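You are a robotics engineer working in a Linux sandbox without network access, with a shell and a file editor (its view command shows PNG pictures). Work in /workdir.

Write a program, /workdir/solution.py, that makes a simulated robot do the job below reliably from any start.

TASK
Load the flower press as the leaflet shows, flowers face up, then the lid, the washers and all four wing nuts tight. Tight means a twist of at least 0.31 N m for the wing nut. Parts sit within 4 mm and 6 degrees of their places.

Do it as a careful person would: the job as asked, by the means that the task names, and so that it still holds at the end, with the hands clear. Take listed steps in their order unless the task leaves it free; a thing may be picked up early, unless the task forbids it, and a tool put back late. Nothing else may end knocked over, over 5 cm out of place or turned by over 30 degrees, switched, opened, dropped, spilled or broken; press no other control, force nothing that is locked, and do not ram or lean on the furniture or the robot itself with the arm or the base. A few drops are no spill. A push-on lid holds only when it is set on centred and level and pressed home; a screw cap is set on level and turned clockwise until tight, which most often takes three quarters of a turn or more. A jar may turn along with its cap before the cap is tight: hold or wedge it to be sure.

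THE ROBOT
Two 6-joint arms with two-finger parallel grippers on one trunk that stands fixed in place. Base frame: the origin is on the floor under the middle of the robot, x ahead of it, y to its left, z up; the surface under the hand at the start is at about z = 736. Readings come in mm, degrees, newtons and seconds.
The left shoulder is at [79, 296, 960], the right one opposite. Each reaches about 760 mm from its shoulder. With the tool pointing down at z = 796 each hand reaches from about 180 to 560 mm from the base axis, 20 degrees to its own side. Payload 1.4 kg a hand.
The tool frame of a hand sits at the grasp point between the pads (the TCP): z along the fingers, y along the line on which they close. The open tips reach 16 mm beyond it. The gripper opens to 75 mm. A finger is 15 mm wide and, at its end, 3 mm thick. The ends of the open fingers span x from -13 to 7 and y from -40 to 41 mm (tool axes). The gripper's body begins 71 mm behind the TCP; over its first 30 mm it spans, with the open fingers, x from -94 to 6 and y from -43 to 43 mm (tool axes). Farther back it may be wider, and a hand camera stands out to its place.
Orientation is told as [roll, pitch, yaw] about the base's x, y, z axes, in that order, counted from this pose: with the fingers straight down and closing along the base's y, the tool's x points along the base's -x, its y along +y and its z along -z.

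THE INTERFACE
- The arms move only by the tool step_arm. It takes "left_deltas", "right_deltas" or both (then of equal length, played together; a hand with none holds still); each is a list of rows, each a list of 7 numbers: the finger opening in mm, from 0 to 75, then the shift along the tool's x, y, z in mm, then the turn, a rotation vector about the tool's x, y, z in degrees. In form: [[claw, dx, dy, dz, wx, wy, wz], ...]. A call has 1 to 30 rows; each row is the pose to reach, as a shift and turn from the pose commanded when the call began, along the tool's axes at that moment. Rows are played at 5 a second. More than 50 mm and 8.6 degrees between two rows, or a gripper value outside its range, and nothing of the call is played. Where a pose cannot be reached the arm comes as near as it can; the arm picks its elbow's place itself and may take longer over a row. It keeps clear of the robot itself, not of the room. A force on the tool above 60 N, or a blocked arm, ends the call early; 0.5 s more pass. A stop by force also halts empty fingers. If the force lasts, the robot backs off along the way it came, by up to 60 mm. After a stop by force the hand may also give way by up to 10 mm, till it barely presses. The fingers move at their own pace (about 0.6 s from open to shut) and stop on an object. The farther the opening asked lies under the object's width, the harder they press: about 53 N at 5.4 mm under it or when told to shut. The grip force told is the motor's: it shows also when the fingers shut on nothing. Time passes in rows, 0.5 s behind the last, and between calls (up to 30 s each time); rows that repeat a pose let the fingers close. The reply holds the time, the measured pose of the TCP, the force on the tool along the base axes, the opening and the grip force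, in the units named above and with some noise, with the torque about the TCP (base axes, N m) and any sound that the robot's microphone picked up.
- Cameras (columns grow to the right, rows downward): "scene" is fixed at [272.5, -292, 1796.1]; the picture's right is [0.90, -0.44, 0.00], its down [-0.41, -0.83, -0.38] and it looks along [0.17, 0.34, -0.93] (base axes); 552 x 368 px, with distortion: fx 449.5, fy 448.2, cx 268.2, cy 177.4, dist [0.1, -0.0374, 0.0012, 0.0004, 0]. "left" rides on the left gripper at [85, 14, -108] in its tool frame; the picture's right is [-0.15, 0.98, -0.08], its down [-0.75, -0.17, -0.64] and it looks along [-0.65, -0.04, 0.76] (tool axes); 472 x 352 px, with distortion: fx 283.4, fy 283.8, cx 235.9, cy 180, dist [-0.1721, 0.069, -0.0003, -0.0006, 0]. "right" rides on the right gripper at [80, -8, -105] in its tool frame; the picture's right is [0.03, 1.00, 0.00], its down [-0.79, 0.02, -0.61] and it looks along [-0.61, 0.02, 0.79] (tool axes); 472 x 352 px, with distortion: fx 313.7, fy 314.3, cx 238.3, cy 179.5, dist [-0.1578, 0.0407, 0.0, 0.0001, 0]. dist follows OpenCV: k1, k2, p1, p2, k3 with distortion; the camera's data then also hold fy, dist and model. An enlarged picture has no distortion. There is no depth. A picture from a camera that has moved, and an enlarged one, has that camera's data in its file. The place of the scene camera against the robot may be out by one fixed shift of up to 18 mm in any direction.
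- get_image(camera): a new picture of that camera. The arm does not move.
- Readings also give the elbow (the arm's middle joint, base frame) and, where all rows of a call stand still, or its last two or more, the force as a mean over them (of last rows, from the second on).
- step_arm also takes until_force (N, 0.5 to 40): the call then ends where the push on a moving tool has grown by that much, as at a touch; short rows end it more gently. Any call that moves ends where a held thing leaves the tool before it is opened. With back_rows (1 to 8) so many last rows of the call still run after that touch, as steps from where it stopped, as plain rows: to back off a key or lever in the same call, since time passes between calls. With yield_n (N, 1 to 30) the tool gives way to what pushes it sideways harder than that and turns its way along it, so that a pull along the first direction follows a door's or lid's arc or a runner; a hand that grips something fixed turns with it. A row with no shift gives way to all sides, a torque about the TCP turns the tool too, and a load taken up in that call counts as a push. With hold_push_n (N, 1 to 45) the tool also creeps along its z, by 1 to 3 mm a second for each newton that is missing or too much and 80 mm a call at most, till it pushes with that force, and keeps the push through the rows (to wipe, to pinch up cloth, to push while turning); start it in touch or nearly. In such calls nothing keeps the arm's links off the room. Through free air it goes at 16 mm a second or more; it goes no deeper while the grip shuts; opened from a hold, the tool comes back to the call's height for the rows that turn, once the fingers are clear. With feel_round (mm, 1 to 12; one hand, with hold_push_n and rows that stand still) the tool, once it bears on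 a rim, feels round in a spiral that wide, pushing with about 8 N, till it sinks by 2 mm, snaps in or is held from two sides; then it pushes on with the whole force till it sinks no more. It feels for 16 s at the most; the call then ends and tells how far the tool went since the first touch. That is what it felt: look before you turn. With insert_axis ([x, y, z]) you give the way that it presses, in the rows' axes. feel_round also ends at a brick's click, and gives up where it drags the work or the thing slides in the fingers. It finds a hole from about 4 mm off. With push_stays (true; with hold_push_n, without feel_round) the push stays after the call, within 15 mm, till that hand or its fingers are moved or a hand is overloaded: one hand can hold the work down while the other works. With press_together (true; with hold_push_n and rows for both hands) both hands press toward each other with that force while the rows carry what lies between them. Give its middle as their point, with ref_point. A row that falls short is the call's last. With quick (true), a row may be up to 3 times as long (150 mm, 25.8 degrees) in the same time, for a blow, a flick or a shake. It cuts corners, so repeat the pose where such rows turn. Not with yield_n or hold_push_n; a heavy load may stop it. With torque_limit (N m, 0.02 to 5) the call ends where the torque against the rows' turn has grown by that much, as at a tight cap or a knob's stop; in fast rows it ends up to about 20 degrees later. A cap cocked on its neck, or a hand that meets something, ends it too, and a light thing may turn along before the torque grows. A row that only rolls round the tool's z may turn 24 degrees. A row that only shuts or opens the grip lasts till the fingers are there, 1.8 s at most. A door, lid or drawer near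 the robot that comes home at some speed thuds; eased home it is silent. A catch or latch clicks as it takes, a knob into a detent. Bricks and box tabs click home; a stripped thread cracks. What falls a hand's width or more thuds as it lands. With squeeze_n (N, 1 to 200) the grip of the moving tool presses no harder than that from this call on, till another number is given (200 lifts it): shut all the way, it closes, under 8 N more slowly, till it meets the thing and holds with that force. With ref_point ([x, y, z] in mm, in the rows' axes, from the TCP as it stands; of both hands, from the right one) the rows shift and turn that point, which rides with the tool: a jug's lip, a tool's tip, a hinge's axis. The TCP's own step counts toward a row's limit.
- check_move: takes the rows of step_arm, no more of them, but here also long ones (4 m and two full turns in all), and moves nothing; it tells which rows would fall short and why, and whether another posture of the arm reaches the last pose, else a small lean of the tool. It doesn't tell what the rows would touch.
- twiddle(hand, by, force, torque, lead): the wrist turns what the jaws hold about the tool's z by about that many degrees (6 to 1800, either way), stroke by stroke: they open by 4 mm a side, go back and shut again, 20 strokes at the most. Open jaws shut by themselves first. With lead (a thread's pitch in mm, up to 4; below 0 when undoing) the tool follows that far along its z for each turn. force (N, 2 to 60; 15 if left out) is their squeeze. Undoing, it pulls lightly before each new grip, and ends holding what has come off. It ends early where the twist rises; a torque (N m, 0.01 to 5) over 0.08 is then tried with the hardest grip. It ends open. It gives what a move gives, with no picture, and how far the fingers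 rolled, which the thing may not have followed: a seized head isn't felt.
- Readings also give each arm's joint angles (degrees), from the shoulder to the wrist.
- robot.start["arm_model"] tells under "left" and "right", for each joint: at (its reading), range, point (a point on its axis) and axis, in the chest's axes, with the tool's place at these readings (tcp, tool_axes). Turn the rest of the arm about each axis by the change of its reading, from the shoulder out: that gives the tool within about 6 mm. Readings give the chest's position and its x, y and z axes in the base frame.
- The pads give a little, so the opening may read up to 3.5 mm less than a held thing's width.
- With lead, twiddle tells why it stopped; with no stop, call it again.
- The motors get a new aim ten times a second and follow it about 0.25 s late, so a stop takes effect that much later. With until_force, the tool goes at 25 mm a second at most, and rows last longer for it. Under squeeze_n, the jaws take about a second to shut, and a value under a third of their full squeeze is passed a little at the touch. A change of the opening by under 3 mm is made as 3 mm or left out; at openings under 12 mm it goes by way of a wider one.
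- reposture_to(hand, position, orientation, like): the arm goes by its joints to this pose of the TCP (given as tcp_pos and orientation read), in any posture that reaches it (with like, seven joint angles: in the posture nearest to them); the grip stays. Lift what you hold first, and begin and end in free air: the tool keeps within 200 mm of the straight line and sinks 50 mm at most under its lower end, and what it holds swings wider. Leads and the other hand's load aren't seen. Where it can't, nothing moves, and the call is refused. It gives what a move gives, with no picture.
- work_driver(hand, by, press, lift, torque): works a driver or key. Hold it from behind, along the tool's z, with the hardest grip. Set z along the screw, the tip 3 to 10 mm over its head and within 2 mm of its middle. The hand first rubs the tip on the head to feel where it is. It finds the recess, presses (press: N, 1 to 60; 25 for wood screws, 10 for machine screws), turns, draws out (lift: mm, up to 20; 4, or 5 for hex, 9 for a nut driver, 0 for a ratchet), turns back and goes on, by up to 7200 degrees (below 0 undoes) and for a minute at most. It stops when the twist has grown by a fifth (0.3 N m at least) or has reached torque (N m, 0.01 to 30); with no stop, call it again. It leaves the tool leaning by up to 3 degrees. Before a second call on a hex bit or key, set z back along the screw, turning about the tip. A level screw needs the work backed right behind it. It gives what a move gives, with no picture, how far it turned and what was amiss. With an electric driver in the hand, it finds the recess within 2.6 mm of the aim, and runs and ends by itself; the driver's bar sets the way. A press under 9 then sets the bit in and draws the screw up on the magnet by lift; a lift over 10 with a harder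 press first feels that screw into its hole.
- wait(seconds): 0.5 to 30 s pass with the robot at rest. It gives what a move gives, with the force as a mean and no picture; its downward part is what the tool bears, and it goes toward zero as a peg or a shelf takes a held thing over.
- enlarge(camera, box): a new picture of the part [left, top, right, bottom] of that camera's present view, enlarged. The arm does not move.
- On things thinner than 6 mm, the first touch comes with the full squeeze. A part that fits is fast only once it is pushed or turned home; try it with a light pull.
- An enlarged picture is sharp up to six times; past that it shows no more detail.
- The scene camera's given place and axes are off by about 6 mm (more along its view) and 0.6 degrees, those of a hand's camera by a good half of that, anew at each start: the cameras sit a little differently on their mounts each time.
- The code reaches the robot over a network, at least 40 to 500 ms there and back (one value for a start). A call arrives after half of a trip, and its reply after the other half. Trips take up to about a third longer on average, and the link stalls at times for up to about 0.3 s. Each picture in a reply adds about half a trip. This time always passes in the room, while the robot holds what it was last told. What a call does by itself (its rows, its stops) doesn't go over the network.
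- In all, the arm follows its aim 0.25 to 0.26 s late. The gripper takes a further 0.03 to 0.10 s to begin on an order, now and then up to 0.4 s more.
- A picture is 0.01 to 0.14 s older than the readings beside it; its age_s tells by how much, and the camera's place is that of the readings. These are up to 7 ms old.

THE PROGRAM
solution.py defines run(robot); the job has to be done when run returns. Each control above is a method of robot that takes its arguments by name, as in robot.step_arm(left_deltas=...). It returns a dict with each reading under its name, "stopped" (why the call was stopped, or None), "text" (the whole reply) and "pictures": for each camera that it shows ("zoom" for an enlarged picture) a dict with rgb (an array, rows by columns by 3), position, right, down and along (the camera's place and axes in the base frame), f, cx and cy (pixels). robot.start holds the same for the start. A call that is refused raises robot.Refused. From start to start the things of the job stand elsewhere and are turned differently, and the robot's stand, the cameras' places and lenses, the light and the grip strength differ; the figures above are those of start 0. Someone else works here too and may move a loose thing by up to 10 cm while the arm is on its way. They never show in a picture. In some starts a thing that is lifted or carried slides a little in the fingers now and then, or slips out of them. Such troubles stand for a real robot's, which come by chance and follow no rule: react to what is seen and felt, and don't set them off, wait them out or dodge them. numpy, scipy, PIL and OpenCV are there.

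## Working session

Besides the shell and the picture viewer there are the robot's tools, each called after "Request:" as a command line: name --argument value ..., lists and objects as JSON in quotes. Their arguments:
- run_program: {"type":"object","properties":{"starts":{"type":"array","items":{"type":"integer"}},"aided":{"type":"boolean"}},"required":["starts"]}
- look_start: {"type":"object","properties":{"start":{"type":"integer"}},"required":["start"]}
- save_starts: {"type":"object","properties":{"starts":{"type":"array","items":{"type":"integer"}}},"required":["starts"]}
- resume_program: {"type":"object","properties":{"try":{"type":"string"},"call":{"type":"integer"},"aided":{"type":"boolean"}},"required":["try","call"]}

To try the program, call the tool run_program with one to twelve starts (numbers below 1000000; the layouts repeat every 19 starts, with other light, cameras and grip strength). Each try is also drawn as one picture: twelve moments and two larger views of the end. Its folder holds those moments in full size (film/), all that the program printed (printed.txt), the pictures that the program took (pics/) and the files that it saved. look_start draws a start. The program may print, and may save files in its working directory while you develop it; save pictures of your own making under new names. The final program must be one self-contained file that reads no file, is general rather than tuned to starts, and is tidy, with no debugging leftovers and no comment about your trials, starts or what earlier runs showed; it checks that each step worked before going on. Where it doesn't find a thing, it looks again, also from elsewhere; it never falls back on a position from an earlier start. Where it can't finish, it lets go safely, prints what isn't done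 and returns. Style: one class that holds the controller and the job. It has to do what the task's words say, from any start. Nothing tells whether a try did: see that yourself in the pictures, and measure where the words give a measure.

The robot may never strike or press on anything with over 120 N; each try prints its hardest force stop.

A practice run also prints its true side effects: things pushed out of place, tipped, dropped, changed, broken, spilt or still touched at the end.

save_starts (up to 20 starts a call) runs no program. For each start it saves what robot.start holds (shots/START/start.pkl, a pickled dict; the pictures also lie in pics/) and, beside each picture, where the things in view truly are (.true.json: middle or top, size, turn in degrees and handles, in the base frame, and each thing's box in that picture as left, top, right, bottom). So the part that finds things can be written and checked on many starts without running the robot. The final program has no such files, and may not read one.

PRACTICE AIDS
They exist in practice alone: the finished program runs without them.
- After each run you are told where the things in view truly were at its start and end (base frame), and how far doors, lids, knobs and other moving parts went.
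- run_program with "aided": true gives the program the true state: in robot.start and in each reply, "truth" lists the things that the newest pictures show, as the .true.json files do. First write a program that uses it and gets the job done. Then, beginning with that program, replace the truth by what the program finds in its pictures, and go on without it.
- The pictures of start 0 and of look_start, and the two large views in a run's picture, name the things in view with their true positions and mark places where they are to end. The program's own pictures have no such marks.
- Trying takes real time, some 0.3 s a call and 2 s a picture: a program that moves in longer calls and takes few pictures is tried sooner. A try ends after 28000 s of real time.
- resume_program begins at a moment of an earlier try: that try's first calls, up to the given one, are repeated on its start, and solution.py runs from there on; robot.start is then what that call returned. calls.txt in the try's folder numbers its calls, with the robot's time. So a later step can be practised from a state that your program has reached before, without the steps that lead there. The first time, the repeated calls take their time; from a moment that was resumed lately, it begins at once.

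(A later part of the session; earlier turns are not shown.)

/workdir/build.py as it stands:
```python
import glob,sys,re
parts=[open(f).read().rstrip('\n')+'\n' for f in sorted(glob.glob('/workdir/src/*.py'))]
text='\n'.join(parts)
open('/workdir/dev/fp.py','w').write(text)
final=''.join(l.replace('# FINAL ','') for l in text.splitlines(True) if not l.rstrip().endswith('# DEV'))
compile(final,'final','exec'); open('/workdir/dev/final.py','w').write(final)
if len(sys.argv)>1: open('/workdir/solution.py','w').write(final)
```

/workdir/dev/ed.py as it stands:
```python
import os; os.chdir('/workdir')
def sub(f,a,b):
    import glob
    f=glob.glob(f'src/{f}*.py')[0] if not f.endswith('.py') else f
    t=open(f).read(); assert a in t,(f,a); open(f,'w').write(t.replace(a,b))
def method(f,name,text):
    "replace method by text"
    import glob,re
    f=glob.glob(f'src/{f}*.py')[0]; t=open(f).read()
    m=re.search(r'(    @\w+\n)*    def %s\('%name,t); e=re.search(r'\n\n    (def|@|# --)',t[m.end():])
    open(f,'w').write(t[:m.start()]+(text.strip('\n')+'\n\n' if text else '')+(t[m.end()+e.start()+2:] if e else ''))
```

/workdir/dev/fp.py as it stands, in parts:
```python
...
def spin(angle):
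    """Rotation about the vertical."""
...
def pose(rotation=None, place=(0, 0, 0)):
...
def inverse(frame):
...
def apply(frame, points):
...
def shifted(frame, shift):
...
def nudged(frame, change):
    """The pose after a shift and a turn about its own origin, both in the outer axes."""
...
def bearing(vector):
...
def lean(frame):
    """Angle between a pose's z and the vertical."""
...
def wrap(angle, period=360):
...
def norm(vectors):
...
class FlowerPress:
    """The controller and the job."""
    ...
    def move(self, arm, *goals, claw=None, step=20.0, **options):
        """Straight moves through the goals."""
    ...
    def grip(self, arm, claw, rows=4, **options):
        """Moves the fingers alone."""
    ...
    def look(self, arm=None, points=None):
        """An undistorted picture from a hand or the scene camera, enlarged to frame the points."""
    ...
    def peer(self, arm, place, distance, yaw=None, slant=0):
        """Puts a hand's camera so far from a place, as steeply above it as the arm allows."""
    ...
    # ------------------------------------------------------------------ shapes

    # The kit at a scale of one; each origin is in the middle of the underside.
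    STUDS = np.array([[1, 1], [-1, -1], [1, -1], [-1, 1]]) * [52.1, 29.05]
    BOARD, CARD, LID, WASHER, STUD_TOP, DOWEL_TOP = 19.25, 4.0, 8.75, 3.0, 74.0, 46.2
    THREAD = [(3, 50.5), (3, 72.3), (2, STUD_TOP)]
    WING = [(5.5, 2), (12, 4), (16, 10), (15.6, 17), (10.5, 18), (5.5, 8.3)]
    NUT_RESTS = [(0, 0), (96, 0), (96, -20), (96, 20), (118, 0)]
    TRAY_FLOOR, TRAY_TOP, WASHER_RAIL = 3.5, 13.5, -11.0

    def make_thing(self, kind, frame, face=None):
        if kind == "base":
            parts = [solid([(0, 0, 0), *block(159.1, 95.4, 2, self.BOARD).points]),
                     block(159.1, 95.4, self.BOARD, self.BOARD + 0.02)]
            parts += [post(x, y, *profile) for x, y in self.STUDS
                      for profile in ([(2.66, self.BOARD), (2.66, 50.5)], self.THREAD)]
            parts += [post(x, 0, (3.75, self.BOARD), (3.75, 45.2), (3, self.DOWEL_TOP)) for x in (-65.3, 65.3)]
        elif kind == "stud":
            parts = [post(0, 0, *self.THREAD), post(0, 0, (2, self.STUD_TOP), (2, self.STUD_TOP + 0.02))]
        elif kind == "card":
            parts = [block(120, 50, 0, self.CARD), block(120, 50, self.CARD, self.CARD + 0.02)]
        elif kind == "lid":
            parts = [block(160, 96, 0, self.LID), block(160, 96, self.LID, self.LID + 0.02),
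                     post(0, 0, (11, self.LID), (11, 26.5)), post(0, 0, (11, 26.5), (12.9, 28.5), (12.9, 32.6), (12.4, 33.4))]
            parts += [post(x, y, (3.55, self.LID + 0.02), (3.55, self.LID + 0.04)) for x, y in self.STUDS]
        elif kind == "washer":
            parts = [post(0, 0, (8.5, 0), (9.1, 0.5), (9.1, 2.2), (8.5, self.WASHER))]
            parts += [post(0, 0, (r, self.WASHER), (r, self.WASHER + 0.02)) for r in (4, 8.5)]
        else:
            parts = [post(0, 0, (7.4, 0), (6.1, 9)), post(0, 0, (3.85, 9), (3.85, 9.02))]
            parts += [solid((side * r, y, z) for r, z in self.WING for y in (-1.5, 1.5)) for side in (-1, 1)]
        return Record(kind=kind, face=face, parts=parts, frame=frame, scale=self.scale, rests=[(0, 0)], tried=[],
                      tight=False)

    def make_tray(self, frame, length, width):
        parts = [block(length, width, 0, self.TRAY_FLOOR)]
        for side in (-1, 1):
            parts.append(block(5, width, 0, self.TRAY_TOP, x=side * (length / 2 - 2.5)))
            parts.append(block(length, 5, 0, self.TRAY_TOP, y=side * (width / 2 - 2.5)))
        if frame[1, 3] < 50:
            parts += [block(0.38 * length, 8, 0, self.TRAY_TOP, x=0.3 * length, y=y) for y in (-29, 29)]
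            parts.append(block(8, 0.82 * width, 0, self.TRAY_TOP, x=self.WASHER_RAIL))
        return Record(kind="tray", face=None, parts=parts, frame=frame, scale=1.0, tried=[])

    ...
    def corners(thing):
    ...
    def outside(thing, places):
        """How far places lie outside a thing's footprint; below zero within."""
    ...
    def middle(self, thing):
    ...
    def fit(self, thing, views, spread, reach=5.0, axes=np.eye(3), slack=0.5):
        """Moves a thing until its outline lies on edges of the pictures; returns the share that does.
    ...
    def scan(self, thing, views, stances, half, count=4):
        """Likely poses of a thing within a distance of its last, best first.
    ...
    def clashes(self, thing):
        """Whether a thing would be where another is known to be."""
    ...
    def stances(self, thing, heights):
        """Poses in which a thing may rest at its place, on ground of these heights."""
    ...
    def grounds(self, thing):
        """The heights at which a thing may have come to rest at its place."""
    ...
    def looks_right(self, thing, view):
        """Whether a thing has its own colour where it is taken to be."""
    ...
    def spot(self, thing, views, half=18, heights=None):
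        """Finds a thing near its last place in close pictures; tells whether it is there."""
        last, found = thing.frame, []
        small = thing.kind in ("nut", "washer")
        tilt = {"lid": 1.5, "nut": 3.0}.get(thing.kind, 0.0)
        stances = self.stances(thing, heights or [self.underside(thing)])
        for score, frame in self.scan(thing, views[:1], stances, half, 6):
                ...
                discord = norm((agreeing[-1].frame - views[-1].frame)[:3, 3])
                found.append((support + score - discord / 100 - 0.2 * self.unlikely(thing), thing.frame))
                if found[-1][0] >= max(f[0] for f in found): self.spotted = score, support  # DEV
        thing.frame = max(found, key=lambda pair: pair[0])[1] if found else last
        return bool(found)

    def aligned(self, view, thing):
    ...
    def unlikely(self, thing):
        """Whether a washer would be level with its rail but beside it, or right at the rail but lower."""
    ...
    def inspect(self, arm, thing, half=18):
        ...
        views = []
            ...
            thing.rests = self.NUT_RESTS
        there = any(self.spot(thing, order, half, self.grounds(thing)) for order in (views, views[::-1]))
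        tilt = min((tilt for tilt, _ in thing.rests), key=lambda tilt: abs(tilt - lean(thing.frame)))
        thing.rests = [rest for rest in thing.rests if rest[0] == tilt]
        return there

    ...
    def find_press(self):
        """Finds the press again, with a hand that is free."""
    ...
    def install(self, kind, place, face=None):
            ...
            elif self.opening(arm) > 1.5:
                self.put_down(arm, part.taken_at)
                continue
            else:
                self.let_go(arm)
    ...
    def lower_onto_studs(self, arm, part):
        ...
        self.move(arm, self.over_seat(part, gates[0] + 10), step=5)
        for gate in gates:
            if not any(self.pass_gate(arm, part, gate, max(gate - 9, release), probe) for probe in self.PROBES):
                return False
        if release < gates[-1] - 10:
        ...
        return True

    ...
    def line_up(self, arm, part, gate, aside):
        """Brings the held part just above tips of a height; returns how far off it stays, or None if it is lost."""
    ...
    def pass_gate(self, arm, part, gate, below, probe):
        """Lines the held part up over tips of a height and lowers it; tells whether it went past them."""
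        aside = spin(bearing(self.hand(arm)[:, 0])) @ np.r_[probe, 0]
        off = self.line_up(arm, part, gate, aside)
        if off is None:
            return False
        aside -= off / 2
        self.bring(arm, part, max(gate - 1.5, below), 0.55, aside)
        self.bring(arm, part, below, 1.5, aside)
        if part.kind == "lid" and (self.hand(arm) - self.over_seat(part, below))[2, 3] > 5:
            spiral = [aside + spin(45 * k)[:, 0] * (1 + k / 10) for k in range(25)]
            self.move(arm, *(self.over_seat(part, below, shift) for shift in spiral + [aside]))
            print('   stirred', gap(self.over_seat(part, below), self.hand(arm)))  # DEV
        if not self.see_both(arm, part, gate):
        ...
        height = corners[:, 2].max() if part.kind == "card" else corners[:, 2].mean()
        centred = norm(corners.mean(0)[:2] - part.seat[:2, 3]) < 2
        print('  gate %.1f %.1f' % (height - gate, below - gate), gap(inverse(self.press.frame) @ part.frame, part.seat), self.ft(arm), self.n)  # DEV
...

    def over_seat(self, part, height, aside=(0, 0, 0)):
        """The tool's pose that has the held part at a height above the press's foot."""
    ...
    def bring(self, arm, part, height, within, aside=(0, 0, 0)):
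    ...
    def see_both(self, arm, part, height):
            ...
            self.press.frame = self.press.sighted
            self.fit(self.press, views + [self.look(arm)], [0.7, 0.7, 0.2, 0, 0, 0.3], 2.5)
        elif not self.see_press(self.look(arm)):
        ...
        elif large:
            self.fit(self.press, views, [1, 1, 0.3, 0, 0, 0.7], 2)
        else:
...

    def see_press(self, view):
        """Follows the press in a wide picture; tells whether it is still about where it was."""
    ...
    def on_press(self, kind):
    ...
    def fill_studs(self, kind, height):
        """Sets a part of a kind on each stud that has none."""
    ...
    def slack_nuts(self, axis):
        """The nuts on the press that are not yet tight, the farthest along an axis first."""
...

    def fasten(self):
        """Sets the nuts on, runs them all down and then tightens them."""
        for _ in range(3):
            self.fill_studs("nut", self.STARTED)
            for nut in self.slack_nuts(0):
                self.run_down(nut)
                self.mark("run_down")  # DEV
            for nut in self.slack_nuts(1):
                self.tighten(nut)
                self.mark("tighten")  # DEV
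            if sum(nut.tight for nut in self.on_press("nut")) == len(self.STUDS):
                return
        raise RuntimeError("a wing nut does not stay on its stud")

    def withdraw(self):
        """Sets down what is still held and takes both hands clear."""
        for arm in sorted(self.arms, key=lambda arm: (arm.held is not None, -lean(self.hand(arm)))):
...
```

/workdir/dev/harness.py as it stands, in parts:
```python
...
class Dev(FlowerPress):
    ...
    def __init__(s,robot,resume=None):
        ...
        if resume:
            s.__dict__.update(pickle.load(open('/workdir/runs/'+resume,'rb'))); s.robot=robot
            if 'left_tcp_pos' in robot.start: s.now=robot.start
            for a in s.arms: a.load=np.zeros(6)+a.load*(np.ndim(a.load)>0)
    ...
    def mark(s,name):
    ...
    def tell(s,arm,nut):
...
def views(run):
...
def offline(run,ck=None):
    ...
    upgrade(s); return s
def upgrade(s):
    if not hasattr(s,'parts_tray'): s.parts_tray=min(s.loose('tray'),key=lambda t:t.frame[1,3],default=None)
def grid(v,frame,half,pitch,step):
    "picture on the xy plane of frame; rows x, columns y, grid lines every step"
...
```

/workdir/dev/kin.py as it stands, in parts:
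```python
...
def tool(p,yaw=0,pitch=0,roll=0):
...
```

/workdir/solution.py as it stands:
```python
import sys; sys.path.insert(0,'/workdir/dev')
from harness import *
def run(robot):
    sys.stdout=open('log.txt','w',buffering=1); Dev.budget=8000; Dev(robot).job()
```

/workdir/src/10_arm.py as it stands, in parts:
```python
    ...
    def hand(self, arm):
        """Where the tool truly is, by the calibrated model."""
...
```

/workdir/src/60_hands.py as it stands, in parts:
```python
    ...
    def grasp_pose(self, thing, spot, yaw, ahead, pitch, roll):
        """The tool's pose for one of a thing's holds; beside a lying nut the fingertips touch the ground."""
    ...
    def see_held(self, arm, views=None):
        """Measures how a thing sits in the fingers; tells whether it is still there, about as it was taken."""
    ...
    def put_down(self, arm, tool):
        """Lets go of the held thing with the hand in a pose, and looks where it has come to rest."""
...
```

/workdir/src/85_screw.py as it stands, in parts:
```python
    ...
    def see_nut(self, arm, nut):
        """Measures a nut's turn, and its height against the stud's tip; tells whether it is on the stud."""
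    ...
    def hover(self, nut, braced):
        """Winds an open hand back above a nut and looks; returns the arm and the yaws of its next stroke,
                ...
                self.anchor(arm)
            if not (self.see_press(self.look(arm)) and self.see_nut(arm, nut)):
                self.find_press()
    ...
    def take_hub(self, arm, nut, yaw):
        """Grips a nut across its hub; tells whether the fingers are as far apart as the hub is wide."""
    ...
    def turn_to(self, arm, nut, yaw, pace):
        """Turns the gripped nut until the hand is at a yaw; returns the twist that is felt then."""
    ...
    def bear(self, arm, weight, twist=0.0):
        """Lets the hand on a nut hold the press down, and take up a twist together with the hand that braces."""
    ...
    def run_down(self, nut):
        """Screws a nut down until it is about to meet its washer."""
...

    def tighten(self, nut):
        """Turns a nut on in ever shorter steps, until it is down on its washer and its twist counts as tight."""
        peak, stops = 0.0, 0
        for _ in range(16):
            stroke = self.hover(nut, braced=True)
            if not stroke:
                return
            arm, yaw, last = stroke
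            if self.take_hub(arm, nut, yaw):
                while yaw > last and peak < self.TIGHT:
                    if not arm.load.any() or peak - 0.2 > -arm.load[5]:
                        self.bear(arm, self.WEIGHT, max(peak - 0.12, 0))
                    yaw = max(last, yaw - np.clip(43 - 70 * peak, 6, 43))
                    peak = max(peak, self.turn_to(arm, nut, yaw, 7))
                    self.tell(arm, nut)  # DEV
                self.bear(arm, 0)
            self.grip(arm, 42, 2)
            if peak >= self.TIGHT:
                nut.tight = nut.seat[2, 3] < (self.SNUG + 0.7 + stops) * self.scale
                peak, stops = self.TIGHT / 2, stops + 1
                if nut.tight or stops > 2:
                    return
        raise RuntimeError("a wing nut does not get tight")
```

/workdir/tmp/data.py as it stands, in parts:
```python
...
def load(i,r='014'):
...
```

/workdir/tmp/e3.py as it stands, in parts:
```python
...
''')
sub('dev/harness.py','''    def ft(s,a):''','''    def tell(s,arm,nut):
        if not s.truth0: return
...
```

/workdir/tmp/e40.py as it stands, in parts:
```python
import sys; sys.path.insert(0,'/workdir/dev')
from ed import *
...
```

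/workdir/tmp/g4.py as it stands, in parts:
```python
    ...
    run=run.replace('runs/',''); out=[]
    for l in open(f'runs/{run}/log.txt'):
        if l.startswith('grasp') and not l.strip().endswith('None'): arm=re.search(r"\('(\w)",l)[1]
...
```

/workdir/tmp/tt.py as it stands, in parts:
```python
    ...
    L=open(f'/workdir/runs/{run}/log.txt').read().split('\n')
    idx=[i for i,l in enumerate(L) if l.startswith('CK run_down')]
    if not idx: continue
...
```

```bash
cd /workdir && cat > tmp/g5.py <<'E'
"""true yaw of each nut after its last tightening step"""
import sys,re; sys.path.insert(0,'/workdir/dev')
from harness import *
from itertools import groupby
for run in sys.argv[1:]:
    run=run.replace('runs/',''); V=views(run); print('==',run)
    for l in open(f'runs/{run}/log.txt'):
        if l.startswith('   turned'): tw=l.split(']')[1].split()[-1]
        if l.startswith('CK tighten'):
            n=int(l.split()[2]); k0=max(k for k in V if k<n); p=V[k0].tool[:3,3]; ys=[]; q=None
            for k in V:
                L=[t for t in V[k].truth if 'lid' in t['name'] and 'tray' not in t['name']] if k>=k0 else []
                if L:
                    F=pose(spin(L[0]['yaw']),L[0]['centre'])
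                    if q is None: q=apply(inverse(F),p); h=bearing(V[k0].tool[:,0])-L[0]['yaw']
                    T=[t for t in V[k].truth if 'nut' in t['name'] and 'tray' not in t['name'] and norm((t['centre']-apply(F,q))[:2])<25]
                    if T: ys.append((k,T[0]['yaw']-L[0]['yaw']))
            print(' ',tw,' '.join('%d*%d'%(y,len(list(g))) for y,g in groupby([round(wrap(y-h,180)/4)*4 for k,y in ys]))[:150], 'first seen +%d'%(ys[0][0]-k0) if ys else '')
E
python3 tmp/g5.py runs/033_start{23,26,30,31,33,34,35,36,37}; ls runs/033_start37 | grep -v ck_; tail -30 runs/033_start37/printed.txt | cut -c1-200
```

```text
== 033_start23
  1.17 20*3 -80*2 -72*1 -68*1 -64*7 -60*1 -56*1 -48*1 -40*1 -44*18 -40*1 -44*4 -40*2 -44*1 -40*20 first seen +0
  1.23 24*24 28*1 24*1 28*19 24*1 first seen +0
  1.19 20*21 first seen +0
  1.07  
== 033_start26
  0.96 24*45 28*1 32*1 36*3 40*12 36*4 first seen +0
  1.33 28*19 32*2 36*19 first seen +0
  0.87 20*12 24*1 20*2 24*1 20*1 first seen +0
  1.18  
== 033_start30
  1.04  
  0.81 24*48 first seen +0
  0.94 24*13 first seen +0
  0.87 20*1 first seen +0
== 033_start31
  0.68 8*4 4*9 8*1 12*4 8*3 12*1 8*2 first seen +7
  1.09 20*1 24*16 28*37 first seen +0
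  0.82 20*32 first seen +0
  0.68 4*1 first seen +0
== 033_start33
  1. 20*7 24*49 first seen +0
  0.97 20*3 24*33 first seen +0
  0.82 20*7 first seen +6
  1.1 20*1 first seen +0
== 033_start34
  0.91 24*54 first seen +0
  0.83  
  0.89 24*16 first seen +0
  0.76 24*1 first seen +0
== 033_start35
  0.66 16*3 20*4 16*1 20*3 16*5 20*40 first seen +0
  0.95  
  0.89 20*12 first seen +0
  0.92 20*1 first seen +0
== 033_start36
  1.03 24*4 28*5 first seen +7
  0.95 24*1 28*12 24*1 28*5 24*1 28*7 24*1 28*4 24*1 28*12 first seen +0
  0.81 24*12 first seen +0
  1.02 28*1 first seen +0
== 033_start37
  0.88 52*1 76*1 -84*1 -72*1 -24*1 -20*1 -12*2 -8*1 -4*1 -8*1 -4*2 -8*4 -4*2 -8*1 -4*9 -8*3 -4*1 first seen +7
  0.73 20*1 32*2 36*30 40*3 36*8 40*1 36*6 40*1 36*1 first seen +0
  1.15 20*10 24*4 20*2 24*12 20*6 24*1 20*1 first seen +0
  0.93 24*1 first seen +0
146_-389_1702.cal
calls.txt
film
film.png
log.txt
pics
printed.txt
solution.py
views.pkl
```

```bash
cd /workdir; ls runs | sed 's/_start.*//' | uniq -c | tr '\n' ' '
```

```text
      1 002       1 003       1 004       3 005       1 006       1 007       6 008       1 009       1 010       1 011       1 012       2 013      10 014       3 015       1 016       1 017       4 018       1 019       1 020       1 021       1 022       1 023       1 024       1 025       1 026       1 027       8 028      12 029      10 030       1 031       1 032      12 033 
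```

```bash
cd /workdir && cat > tmp/g6.py <<'E'
"""total true turn of each nut from being set on, at its tight mark and at the end"""
import sys,re; sys.path.insert(0,'/workdir/dev')
from harness import *
for run in sys.argv[1:]:
    run=run.replace('runs/',''); V=views(run); marks=[]; sets=[]
    for l in open(f'runs/{run}/log.txt'):
        if l.startswith('   turned'): tw=l.split(']')[1].split()[-1]
        if l.startswith('CK tighten'): marks.append((int(l.split()[2]),tw))
        if l.startswith('CK nut'): sets.append(int(l.split()[2]))
    def lid(k):
        L=[t for t in V[k].truth if 'lid' in t['name'] and 'tray' not in t['name']]
        return pose(spin(L[0]['yaw']),L[0]['centre']) if L else None
    out=[]
    for order,(n,tw) in enumerate(marks):
        k0=max(k for k in V if k<n); q=apply(inverse(lid(k0)),V[k0].tool[:3,3]); ys=[]
        for k in V:
            F=lid(k) if k>=sets[0]-3 else None
            if F is not None:
                T=[t for t in V[k].truth if 'nut' in t['name'] and 'tray' not in t['name'] and norm((t['centre']-apply(F,q))[:2])<25 and t['centre'][2]<F[2,3]+12.5]
                if T: ys.append((k,T[0]['yaw']-bearing(F[:,0])))
        ks=np.array([k for k,y in ys]); d=np.diff([y for k,y in ys]); tot=np.r_[0,np.cumsum((-d+110)%360-110)]
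        out.append('#%d %s: max %d end %d'%(order+1,tw,tot.max(),tot[-1]))
        if 'v' in os.environ.get('O',''): print([(k,int(t)) for k,t,e in zip(ks,tot,np.r_[9,np.abs(np.diff(tot))]) if e>3])
    print(run[-2:],' | '.join(out))
E
python3 tmp/g6.py runs/033_start{23,26,30,31,33,34,35,36,37}
```

```text
23 #1 1.17: max 2278 end 2158 | #2 1.23: max 2250 end 2247 | #3 1.19: max 2249 end 2248 | #4 1.07: max 2052 end 2052
26 #1 0.96: max 2130 end 2115 | #2 1.33: max 2158 end 2148 | #3 0.87: max 2130 end 2130 | #4 1.18: max 0 end 0
30 #1 1.04: max 0 end 0 | #2 0.81: max 2117 end 2116 | #3 0.94: max 2188 end 2188 | #4 0.87: max 1941 end 1941
31 #1 0.68: max 1 end -71 | #2 1.09: max 2333 end 2327 | #3 0.82: max 2380 end 2379 | #4 0.68: max 2449 end 2449
33 #1 1.: max 2330 end 2327 | #2 0.97: max 2336 end 2332 | #3 0.82: max 2332 end 2332 | #4 1.1: max 2200 end 2200
34 #1 0.91: max 2479 end 2478 | #2 0.83: max 0 end 0 | #3 0.89: max 2489 end 2489 | #4 0.76: max 2503 end 2503
35 #1 0.66: max 2656 end 2654 | #2 0.95: max 0 end 0 | #3 0.89: max 2671 end 2671 | #4 0.92: max 2581 end 2581
36 #1 1.03: max 2438 end 2437 | #2 0.95: max 2444 end 2443 | #3 0.81: max 2451 end 2450 | #4 1.02: max 2312 end 2312
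37 #1 0.88: max 153 end 32 | #2 0.73: max 2320 end 2302 | #3 1.15: max 2226 end 2226 | #4 0.93: max 2122 end 2122
```

```bash
cd /workdir && cat > tmp/g6.py <<'E'
"""true turn of each nut, short of its greatest, from the first tightening on"""
import sys,re; sys.path.insert(0,'/workdir/dev')
from harness import *
for run in sys.argv[1:]:
    run=run.replace('runs/',''); V=views(run); marks=[]; sets=[]; rd=0
    for l in open(f'runs/{run}/log.txt'):
        if l.startswith('   turned'): tw=l.split(']')[1].split()[-1]
        if l.startswith('CK tighten'): marks.append('%s(%s)'%(l.split()[2],tw))
        if l.startswith('CK nut'): sets.append(int(l.split()[2]))
        if l.startswith('CK run_down') and not marks: rd=int(l.split()[2])
    if not marks: continue
    print('==',run,rd,*marks)
    for stud in FlowerPress.STUDS:
        ys=[]
        for k in V:
            L=[t for t in V[k].truth if 'lid' in t['name'] and 'tray' not in t['name']] if k>=sets[0]-3 else []
            if L:
                F=pose(spin(L[0]['yaw']),L[0]['centre'])
                T=[t for t in V[k].truth if 'nut' in t['name'] and 'tray' not in t['name'] and norm((t['centre']-apply(F,[*stud,0]))[:2])<12 and t['centre'][2]<F[2,3]+12.5]
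                if T: ys.append((k,T[0]['yaw']-bearing(F[:,0])))
        ks=np.array([k for k,y in ys]); d=np.diff([y for k,y in ys]); tot=np.r_[0,np.cumsum((-d+110)%360-110)]
        out=[]; last=1e9
        for k,t in zip(ks,tot-tot.max()):
            if k>=ks[tot.argmax()] and abs(t-last)>2 or k==ks[-1]: out.append('%d:%d'%(k,t)); last=t
        print('  %d'%tot.max(),*out)
E
python3 tmp/g6.py runs/033_start{23,26,30,31,33,34,35,36,37}
```

```text
== 033_start23 1975 2038(1.17) 2094(1.23) 2168(1.19) 2235(1.07)
  2052 2223:0
  2278 2035:0 2051:-82 2058:-88 2060:-93 2062:-98 2083:-101 2085:-107 2087:-115 2089:-121 2091:-118 2232:-120
  2249 2165:0 2232:-1
  2250 2091:0 2161:-3 2232:-3
== 033_start26 1881 1956(0.96) 2024(1.33) 2091(0.87) 2140(1.18)
  2158 2018:0 2079:-4 2084:-8 2094:-11 2137:-10
  2130 2088:0 2137:0
  2130 1953:0 2030:-3 2079:-7 2084:-13 2094:-16 2137:-15
  0
== 033_start30 1589 1655(1.04) 1749(0.81) 1844(0.94) 1880(0.87)
  2117 1727:0 1877:-1
  2188 1839:0 1877:0
  0
  1941 1872:0 1877:0
== 033_start31 1485 1532(0.68) 1597(1.09) 1659(0.82) 1744(0.68)
  2380 1669:0 1741:-1
  2333 1594:0 1640:-3 1650:-6 1741:-6
  2449 1727:0 1741:0
  1 1265:0 1536:-69 1656:-72 1736:-72
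== 033_start33 1780 1846(1.) 1906(0.97) 1973(0.82) 2007(1.1)
  2336 1903:0 1918:-5 2004:-4
  2332 1982:0 2004:0
  2330 1837:0 1912:-3 2004:-3
  2200 2001:0 2004:0
== 033_start34 1656 1751(0.91) 1805(0.83) 1861(0.89) 1902(0.76)
  2503 1899:0
  2479 1748:0 1899:-1
  2489 1843:0 1899:0
  0
== 033_start35 1995 2088(0.66) 2157(0.95) 2218(0.89) 2251(0.92)
  2581 2248:0
  2656 2062:0 2248:-2
  2671 2211:0 2248:0
  0
== 033_start36 1965 2024(1.03) 2077(0.95) 2166(0.81) 2201(1.02)
  2451 2163:0 2198:-1
  2444 2074:0 2198:-1
  2312 2196:0 2198:0
  2438 2028:0 2198:-1
== 033_start37 1701 1838(0.88) 1935(0.73) 1986(1.15) 2091(0.93)
  2320 1932:0 1941:-11 1948:-18 2088:-18
  2226 1981:0 2088:0
  153 1842:0 1876:-24 1882:-42 1884:-56 1897:-103 1919:-116 1932:-121 2086:-121
  2122 2025:0 2088:0
```

```bash
cd /workdir
cat > tmp/e41.py <<'E'
import sys; sys.path.insert(0,'/workdir/dev')
from ed import *
sub('35',"tight=False)","tight=False, stop=None)")
method('85','tighten','''    def tighten(self, nut):
        """Turns a nut on in ever shorter steps, until it is down on its washer and its twist counts as tight."""
        peak, stops = 0.0 if nut.stop is None else 0.3, 0
        for _ in range(16):
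            stroke = self.hover(nut, braced=True)
            if not stroke:
                return
            arm, yaw, last = stroke
            if self.take_hub(arm, nut, yaw):
                while yaw > last and peak < self.TIGHT:
                    if not arm.load.any() or peak - 0.2 > -arm.load[5]:
                        self.bear(arm, self.WEIGHT, max(peak - 0.12, 0))
                    yaw = max(last, yaw - np.clip(43 - 70 * peak, 6, 43))
                    peak = max(peak, self.turn_to(arm, nut, yaw, 7))
                    self.tell(arm, nut)  # DEV
                self.bear(arm, 0)
            self.grip(arm, 42, 2)
            if peak >= self.TIGHT:
                nut.tight = nut.seat[2, 3] < (self.SNUG + 0.7 + stops) * self.scale
                peak, stops = 0.3, stops + 1
                if nut.tight or stops > 2:
                    return self.note_stop(arm, nut)
        raise RuntimeError("a wing nut does not get tight")

    def note_stop(self, arm, nut):
        """Notes how far a nut has been turned; its wings trail the fingers by a little at most."""
        self.move(arm, shifted(self.hand(arm), 20 * UP), step=10)
        seen = self.see_press(arm) and self.see_nut(arm, nut)
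        fingers = bearing((inverse(self.press.frame) @ self.hand(arm))[:, 0])
        trail = wrap(bearing(nut.seat[:, 0]) - fingers, 180)
        nut.stop = fingers + (trail if seen and -10 < trail < 32 else 24)
        print('  stop', seen, '%.1f' % trail)  # DEV

    def check_nuts(self):
        """Looks whether the tightened nuts have stayed as they were; one that has not counts as slack again."""
        arm = max(self.arms, key=lambda arm: arm.claw)
        unseen = [nut for nut in self.on_press("nut") if nut.tight]
        for yaw in (0, 90, 45):
            if unseen:
                self.peer(arm, self.middle(self.press) + 20 * UP, 220, yaw, 24)
                if not self.see_press(arm):
                    self.find_press()
                unseen = [nut for nut in unseen if not self.see_nut(arm, nut)]
        for nut in self.on_press("nut"):
            print('  check', nut.tight, nut.tight and '%.1f' % wrap(bearing(nut.seat[:, 0]) - nut.stop, 180), len(unseen))  # DEV
            if nut.tight:
                nut.tight = -25 < wrap(bearing(nut.seat[:, 0]) - nut.stop, 180) < 5
        for nut in unseen:
            nut.tight = False
''')
sub('85',"self.see_press(self.look(arm))","self.see_press(arm)")
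sub('80',"self.see_press(self.look(arm))","self.see_press(arm)")
method('80','see_press','''    def see_press(self, arm):
        """Follows the press in a wide picture; tells whether it is still about where it was.

        Behind a held card or lid too little of it shows to tell its turn.
        """
        view, last = self.look(arm), self.press.frame
        turn = {"card": 0.0, "lid": 0.1}.get(arm.held and arm.held.kind, 2.0)
        if self.fit(self.press, [view], [3, 3, 0.2 + 0.4 * turn, 0, 0, turn], 6) > 0.72:
            self.press.frame[2, 3] = np.clip(self.press.frame[2, 3], self.table - 2, self.table + 2)
            return True
        self.press.frame = last
        return self.spot(self.press, [view])
''')
sub('80',"[0.7, 0.7, 0.2, 0, 0, 0.3], 2.5)","[0.7, 0.7, 0.2, 0, 0, 0.15], 2.5)")
sub('80',"[1, 1, 0.3, 0, 0, 0.7], 2)","[1, 1, 0.2, 0, 0, 0], 2)")
method('90','fasten','''    def fasten(self):
        """Sets the nuts on, runs them all down and then tightens them, until all four have stayed tight."""
        for _ in range(7):
            self.fill_studs("nut", self.STARTED)
            for nut in self.slack_nuts(0):
                if nut.stop is None:
                    self.run_down(nut)
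                    self.mark("run_down")  # DEV
            for nut in self.slack_nuts(1):
                self.tighten(nut)
                self.mark("tighten")  # DEV
            self.check_nuts()
            if sum(nut.tight for nut in self.on_press("nut")) == len(self.STUDS):
                return
        raise RuntimeError("a wing nut does not stay tight")
''')
E
python3 tmp/e41.py; grep -n "see_press" src/*.py
```

```text
src/80_load.py:70:            if not self.see_press(arm):
src/80_load.py:156:        elif not self.see_press(arm):
src/80_load.py:168:    def see_press(self, arm):
src/80_load.py:188:        if not self.see_press(arm):
src/85_screw.py:104:            if not (self.see_press(arm) and self.see_nut(arm, nut)):
src/85_screw.py:182:        seen = self.see_press(arm) and self.see_nut(arm, nut)
src/85_screw.py:195:                if not self.see_press(arm):
```

```bash
cd /workdir && cat > tmp/e42.py <<'E'
import sys; sys.path.insert(0,'/workdir/dev')
from ed import *
sub('85',"arm = max(self.arms, key=lambda arm: arm.claw)","arm = min(self.arms, key=lambda arm: arm.claw)")
sub('80',"""                self.put_down(arm, part.taken_at)
""","""                self.put_down(arm, part.taken_at)
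                self.find_press()
""")
sub('80',"""        for gate in gates:
            if not any(self.pass_gate(arm, part, gate, max(gate - 9, release), probe) for probe in self.PROBES):
""","""        for gate, probes in zip(gates, (self.PROBES, [None] + self.PROBES)):
            if not any(self.pass_gate(arm, part, gate, max(gate - 9, release), probe) for probe in probes):
""")
sub('80','''        """Lines the held part up over tips of a height and lowers it; tells whether it went past them."""
        aside = spin(bearing(self.hand(arm)[:, 0])) @ np.r_[probe, 0]
        off = self.line_up(arm, part, gate, aside)
        if off is None:
            return False
        aside -= off / 2
''','''        """Lowers the held part, lined up anew if a probe is given; tells whether it went past tips of a height."""
        aside = np.zeros(3)
        if probe is None:
            self.bring(arm, part, gate + 2, 0.4)
        else:
            aside = spin(bearing(self.hand(arm)[:, 0])) @ np.r_[probe, 0]
            off = self.line_up(arm, part, gate, aside)
            if off is None:
                return False
            aside -= off / 2
''')
sub('80',"""            spiral = [aside + spin(45 * k)[:, 0] * (1 + k / 10) for k in range(25)]
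            self.move(arm, *(self.over_seat(part, below, shift) for shift in spiral + [aside]))
""","""            tool = self.over_seat(part, below, aside)
            stirs = [np.r_[spin(45 * k)[:, 0] * (1 + k / 12), 0, 0, np.sin(1.3 * k) * k / 15] for k in range(25)]
            self.move(arm, *(nudged(tool, stir) for stir in stirs), tool)
""")
sub('80',"centred = norm(corners.mean(0)[:2] - part.seat[:2, 3]) < 2","centred = norm(corners.mean(0)[:2] - part.seat[:2, 3]) < 2 + (probe is None)")
E
python3 tmp/e42.py; python3 build.py; cat > tmp/g7.py <<'E'
"""replay see_both for cards: press estimates, old against new priors"""
import sys,re; sys.path.insert(0,'/workdir/dev')
from harness import *
import io,contextlib
for arg in sys.argv[1:]:
    run,ck=arg.split(':'); run='033_start'+run; V=views(run); on=False; ns=[]
    for l in open(f'runs/{run}/log.txt'):
        if l.startswith('CK'):
            if on: break
            on=l.split()[-3]==ck
        elif on and l.startswith('grasp'):
            if ns: break
            hold=eval(re.search(r"\[(\(.*)\], ",l)[1])
        elif on and l.startswith('   bring'): n=int(l.split()[-1]); h=float(l.split()[1])
        elif on and l.startswith(('   off','  gate')): ns.append((n,h))
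    print('==',arg)
    for new in(0,1):
        s=offline(run,ck); arm=s.left; card=s.make_thing('card',np.eye(4)); card.grip=card.first_grip=inverse(s.grasp_pose(card,*hold)); s.things.append(card)
        arm.held=card; s.still_holds=lambda a:True; f0=s.press.frame; out=[]
        for n,h in ns[:11]:
            s.hand=lambda a:V[n+1].tool; s.look=lambda a:V[n+3]; vs=[V[n+1],V[n+2]]
            with contextlib.redirect_stdout(io.StringIO()):
                s.see_held(arm,vs)
                if new: sup=s.fit(s.press,[V[n+3]],[3,3,.2,0,0,0],6); s.fit(s.press,vs,[1,1,.2,0,0,0],2)
                else: sup=s.fit(s.press,[V[n+3]],[3,3,1,0,0,2],6); s.press.frame[2,3]=np.clip(s.press.frame[2,3],s.table-2,s.table+2); s.fit(s.press,vs,[1,1,.3,0,0,.7],2)
            d=inverse(f0)@s.press.frame; out.append('%d:%+.1f,%+.1f,%+.1f,%+.1f/%d'%(h,*d[:3,3],bearing(d[:,0]),sup*100))
        print(*out)
E
grep "^CK" runs/033_start26/log.txt | sed -n 3,9p | tr '\n' ' '; python3 tmp/g7.py 26:738 35:649 26:487 26:339
```

```text
CK STEP arrange 272 t=473 real=640 CK spacer 339 t=552 real=747 CK daisy 436 t=655 real=896 CK spacer 487 t=717 real=980 CK pansy 614 t=847 real=1169 CK spacer 684 t=927 real=1281 CK fern 738 t=988 real=1368 == 26:738
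77:-1.1,+0.5,+0.1,-0.2/88 77:-1.4,+0.8,+0.2,-0.3/85 77:-2.4,+1.0,+1.1,-1.5/85 77:-2.2,+1.3,+2.2,-2.0/80 77:-2.4,+1.6,+2.2,-2.2/78 66:-2.1,+0.9,+0.4,-0.6/88 77:-2.4,+0.8,+1.5,-1.4/85 77:-2.0,+0.9,+2.3,-1.5/84 66:-1.9,+0.8,+0.1,-0.2/85 77:-1.5,+0.2,+1.4,-1.5/83 77:-2.0,+0.9,+0.6,-0.4/88
77:-1.0,+0.5,-0.1,-0.0/87 77:-1.2,+0.8,-0.1,-0.0/84 77:-2.1,+1.5,+0.1,-0.0/78 77:-1.8,+0.8,+0.0,-0.0/83 77:-1.9,+0.7,-0.1,-0.0/84 66:-1.6,+0.9,+0.0,-0.0/85 77:-1.8,+0.8,-0.0,-0.0/79 77:-1.7,+0.7,+0.1,-0.0/79 66:-1.6,+0.8,-0.1,-0.0/84 77:-1.0,+0.7,+0.0,-0.0/75 77:-1.6,+1.0,+0.3,-0.0/86
== 35:649
72:-1.0,-0.3,+0.0,-0.1/90 61:-1.0,-0.4,+0.1,-0.1/89 45:-1.2,-0.1,+0.1,-0.2/88 45:+0.6,-0.2,+0.1,+0.2/87 45:-2.1,+0.0,+0.1,-0.3/88 45:+0.9,-0.1,-0.0,+0.3/89 45:-1.7,+0.0,+0.0,-0.2/88 45:-0.9,-0.0,+0.1,-0.1/88 45:-0.1,+0.2,-0.2,-0.1/90 45:-1.3,+0.2,-0.1,-0.3/88 45:-1.1,+0.2,-0.1,-0.2/88
72:-0.9,-0.3,+0.0,-0.0/90 61:-0.9,-0.4,+0.1,-0.0/88 45:-1.1,-0.1,+0.1,-0.0/88 45:+0.5,-0.2,+0.1,-0.0/87 45:-2.0,+0.0,+0.1,-0.0/87 45:+0.8,-0.1,+0.1,-0.0/87 45:-1.6,+0.0,+0.0,-0.0/87 45:-0.9,-0.0,+0.1,-0.0/88 45:-0.1,+0.2,-0.1,-0.0/90 45:-1.1,+0.2,-0.1,-0.0/88 45:-1.0,+0.2,-0.1,-0.0/88
== 26:487
77:-0.6,-0.4,+1.4,-1.4/81 77:+0.1,-0.9,+0.5,-0.1/88 77:+0.2,-0.8,+1.8,-1.3/84 77:+0.6,-0.0,+2.4,-1.7/80 77:-1.0,+0.5,+2.3,-2.6/74 66:+0.0,-0.2,+1.4,-2.0/83 77:+0.5,-0.6,+0.4,+0.0/83 77:-0.5,-0.4,+1.4,-1.4/84 77:-0.1,+0.3,+2.5,-1.9/79 77:-0.7,+1.3,+2.5,-3.2/72 77:-0.6,-0.3,+0.7,-0.1/89
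77:-0.2,+0.0,+0.3,-0.0/79 77:+0.2,-0.8,+0.3,-0.0/89 77:+0.9,-0.2,+0.4,-0.0/79 77:+0.9,-0.7,+0.5,+0.0/84 77:-0.6,-0.6,+0.2,+0.0/90 66:+0.2,-1.0,+0.2,-0.0/85 77:+0.6,-0.6,+0.2,+0.0/85 77:-0.2,+0.0,+0.3,-0.0/79 77:+0.2,-0.4,+0.3,-0.0/85 77:-0.1,-0.7,+0.2,-0.0/88 77:-0.4,-0.4,+0.2,-0.0/89
== 26:339
77:-1.6,+0.7,+1.1,-0.8/86 77:-1.5,+0.6,+1.4,-2.1/77 77:-1.2,+0.2,+0.6,-0.1/85 77:-1.3,+0.4,+1.3,-1.7/81 77:-1.1,+0.6,+2.4,-1.7/80 66:-0.7,+0.2,+1.1,-0.0/86 77:-1.5,+0.1,+0.3,+0.5/90 77:-1.0,+0.1,+0.1,+0.8/89 66:-1.2,-0.3,+0.8,-0.1/88 49:-1.0,-0.0,+0.8,-0.1/89 38:-0.4,+0.0,+0.9,-0.2/87
77:-0.9,+0.1,+0.3,-0.0/85 77:-1.1,-0.0,+0.3,-0.0/89 77:-1.0,+0.2,+0.3,-0.0/89 77:-0.9,+0.2,+0.4,-0.0/89 77:-0.2,-0.2,+0.4,-0.0/86 66:-0.2,+0.5,+0.5,-0.0/86 77:-1.7,-0.0,+0.4,-0.0/90 77:-0.8,-0.1,+0.5,-0.0/89 66:-1.1,-0.3,+0.6,-0.0/88 49:-0.9,-0.0,+0.7,-0.0/89 38:-0.3,+0.0,+0.8,-0.0/86
```

```bash
cd /workdir && cat > tmp/e43.py <<'E'
import sys; sys.path.insert(0,'/workdir/dev')
from ed import *
method('80','see_press','''    def see_press(self, arm):
        """Follows the press in a wide picture; tells whether it is still about where it was.

        Behind a held card or lid too little of it shows to tell its turn.
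        """
        view, last = self.look(arm), self.press.frame
        turn = {"card": 0.0, "lid": 0.1}.get(arm.held and arm.held.kind, 2.0)
        if self.fit(self.press, [view], [3, 3, 0.2 + 0.4 * turn, 0, 0, turn], 6) > 0.66 + 0.03 * turn:
            self.press.frame[2, 3] = np.clip(self.press.frame[2, 3], self.table - 2, self.table + 2)
            return True
        self.press.frame = last
        return turn > 1 and self.spot(self.press, [view]) > 0
''')
sub('55','"""Finds a thing near its last place in close pictures; tells whether it is there."""',
 '"""Finds a thing near its last place in close pictures; returns how well it fits, or 0 if it is not there."""')
sub('55',"0.2 * self.unlikely(thing), thing.frame))","0.2 * self.unlikely(thing), support, thing.frame))")
sub('55',"""                if found[-1][0] >= max(f[0] for f in found): self.spotted = score, support  # DEV
        thing.frame = max(found, key=lambda pair: pair[0])[1] if found else last
        return bool(found)
""","""        _, support, thing.frame = max(found, key=lambda entry: entry[0], default=(0, 0, last))
        return support

    def spot_askew(self, thing, views, half, least):
        \"\"\"Finds a card or the lid leaning on something; tells whether it fits better so than a given share.\"\"\"
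        found, thing.rests = [(least, thing.frame)], self.ASKEW
        heights = {min(self.grounds(thing)), max(self.grounds(thing))}
        if self.outside(self.press, self.middle(thing)) < half:
            heights |= {self.table + 35, self.table + 60}
        for _, thing.frame in self.scan(thing, views[:1], self.stances(thing, heights), half, 12):
            for reach in (12, 5):
                support = self.fit(thing, views, [3, 3, 4, 6, 6, 4], reach, slack=1.0)
            print('   askew %.2f %.2f' % (_, support), self.middle(thing), '%.0f %.0f' % (bearing(thing.frame[:, 0]), lean(thing.frame)))  # DEV
            if lean(thing.frame) < 45 and not self.clashes(thing) and any(self.looks_right(thing, view) for view in views):
                found.append((support, thing.frame))
        support, thing.frame = max(found, key=lambda pair: pair[0])
        thing.rests = [(0, 0)]
        return support > least
""")
sub('55',"""        there = any(self.spot(thing, order, half, self.grounds(thing)) for order in (views, views[::-1]))
""","""        heights = self.grounds(thing)
        support = self.spot(thing, views, half, heights) or self.spot(thing, views[::-1], half, heights)
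        doubtful = thing.kind in ("card", "lid") and self.press and support < 0.72
        thing.askew = doubtful and self.spot_askew(thing, views, half, max(0.72, support + 0.08))
""")
sub('55',"""if rest[0] == tilt]
        return there""","""if rest[0] == tilt]
        return support > 0 or thing.askew""")
sub('35',"tight=False, stop=None)","askew=False, tight=False, stop=None)")
sub('35',"scale=1.0, tried=[])","scale=1.0, tried=[], askew=False)")
sub('35',"    TRAY_FLOOR, TRAY_TOP","    ASKEW = list(product((11, 27), range(0, 180, 45)))\n    TRAY_FLOOR, TRAY_TOP")
sub('dev/harness.py',"def upgrade(s):\n","def upgrade(s):\n    for t in s.things+s.fitted: t.__dict__.setdefault('askew',False); t.__dict__.setdefault('stop',None)\n")
sub('dev/harness.py',"s.robot=robot\n","s.robot=robot; upgrade(s)\n")
E
python3 tmp/e43.py; python3 build.py; python3 tmp/pv.py 033_start32 fern 700 730 5 0.62; grep -n "^CK" runs/033_start32/log.txt | tail -3
```

```text
14
213:CK pansy 616 t=954 real=1332
245:CK spacer 676 t=1021 real=1442
1259:CK fail 1216 t=2091 real=2529
```

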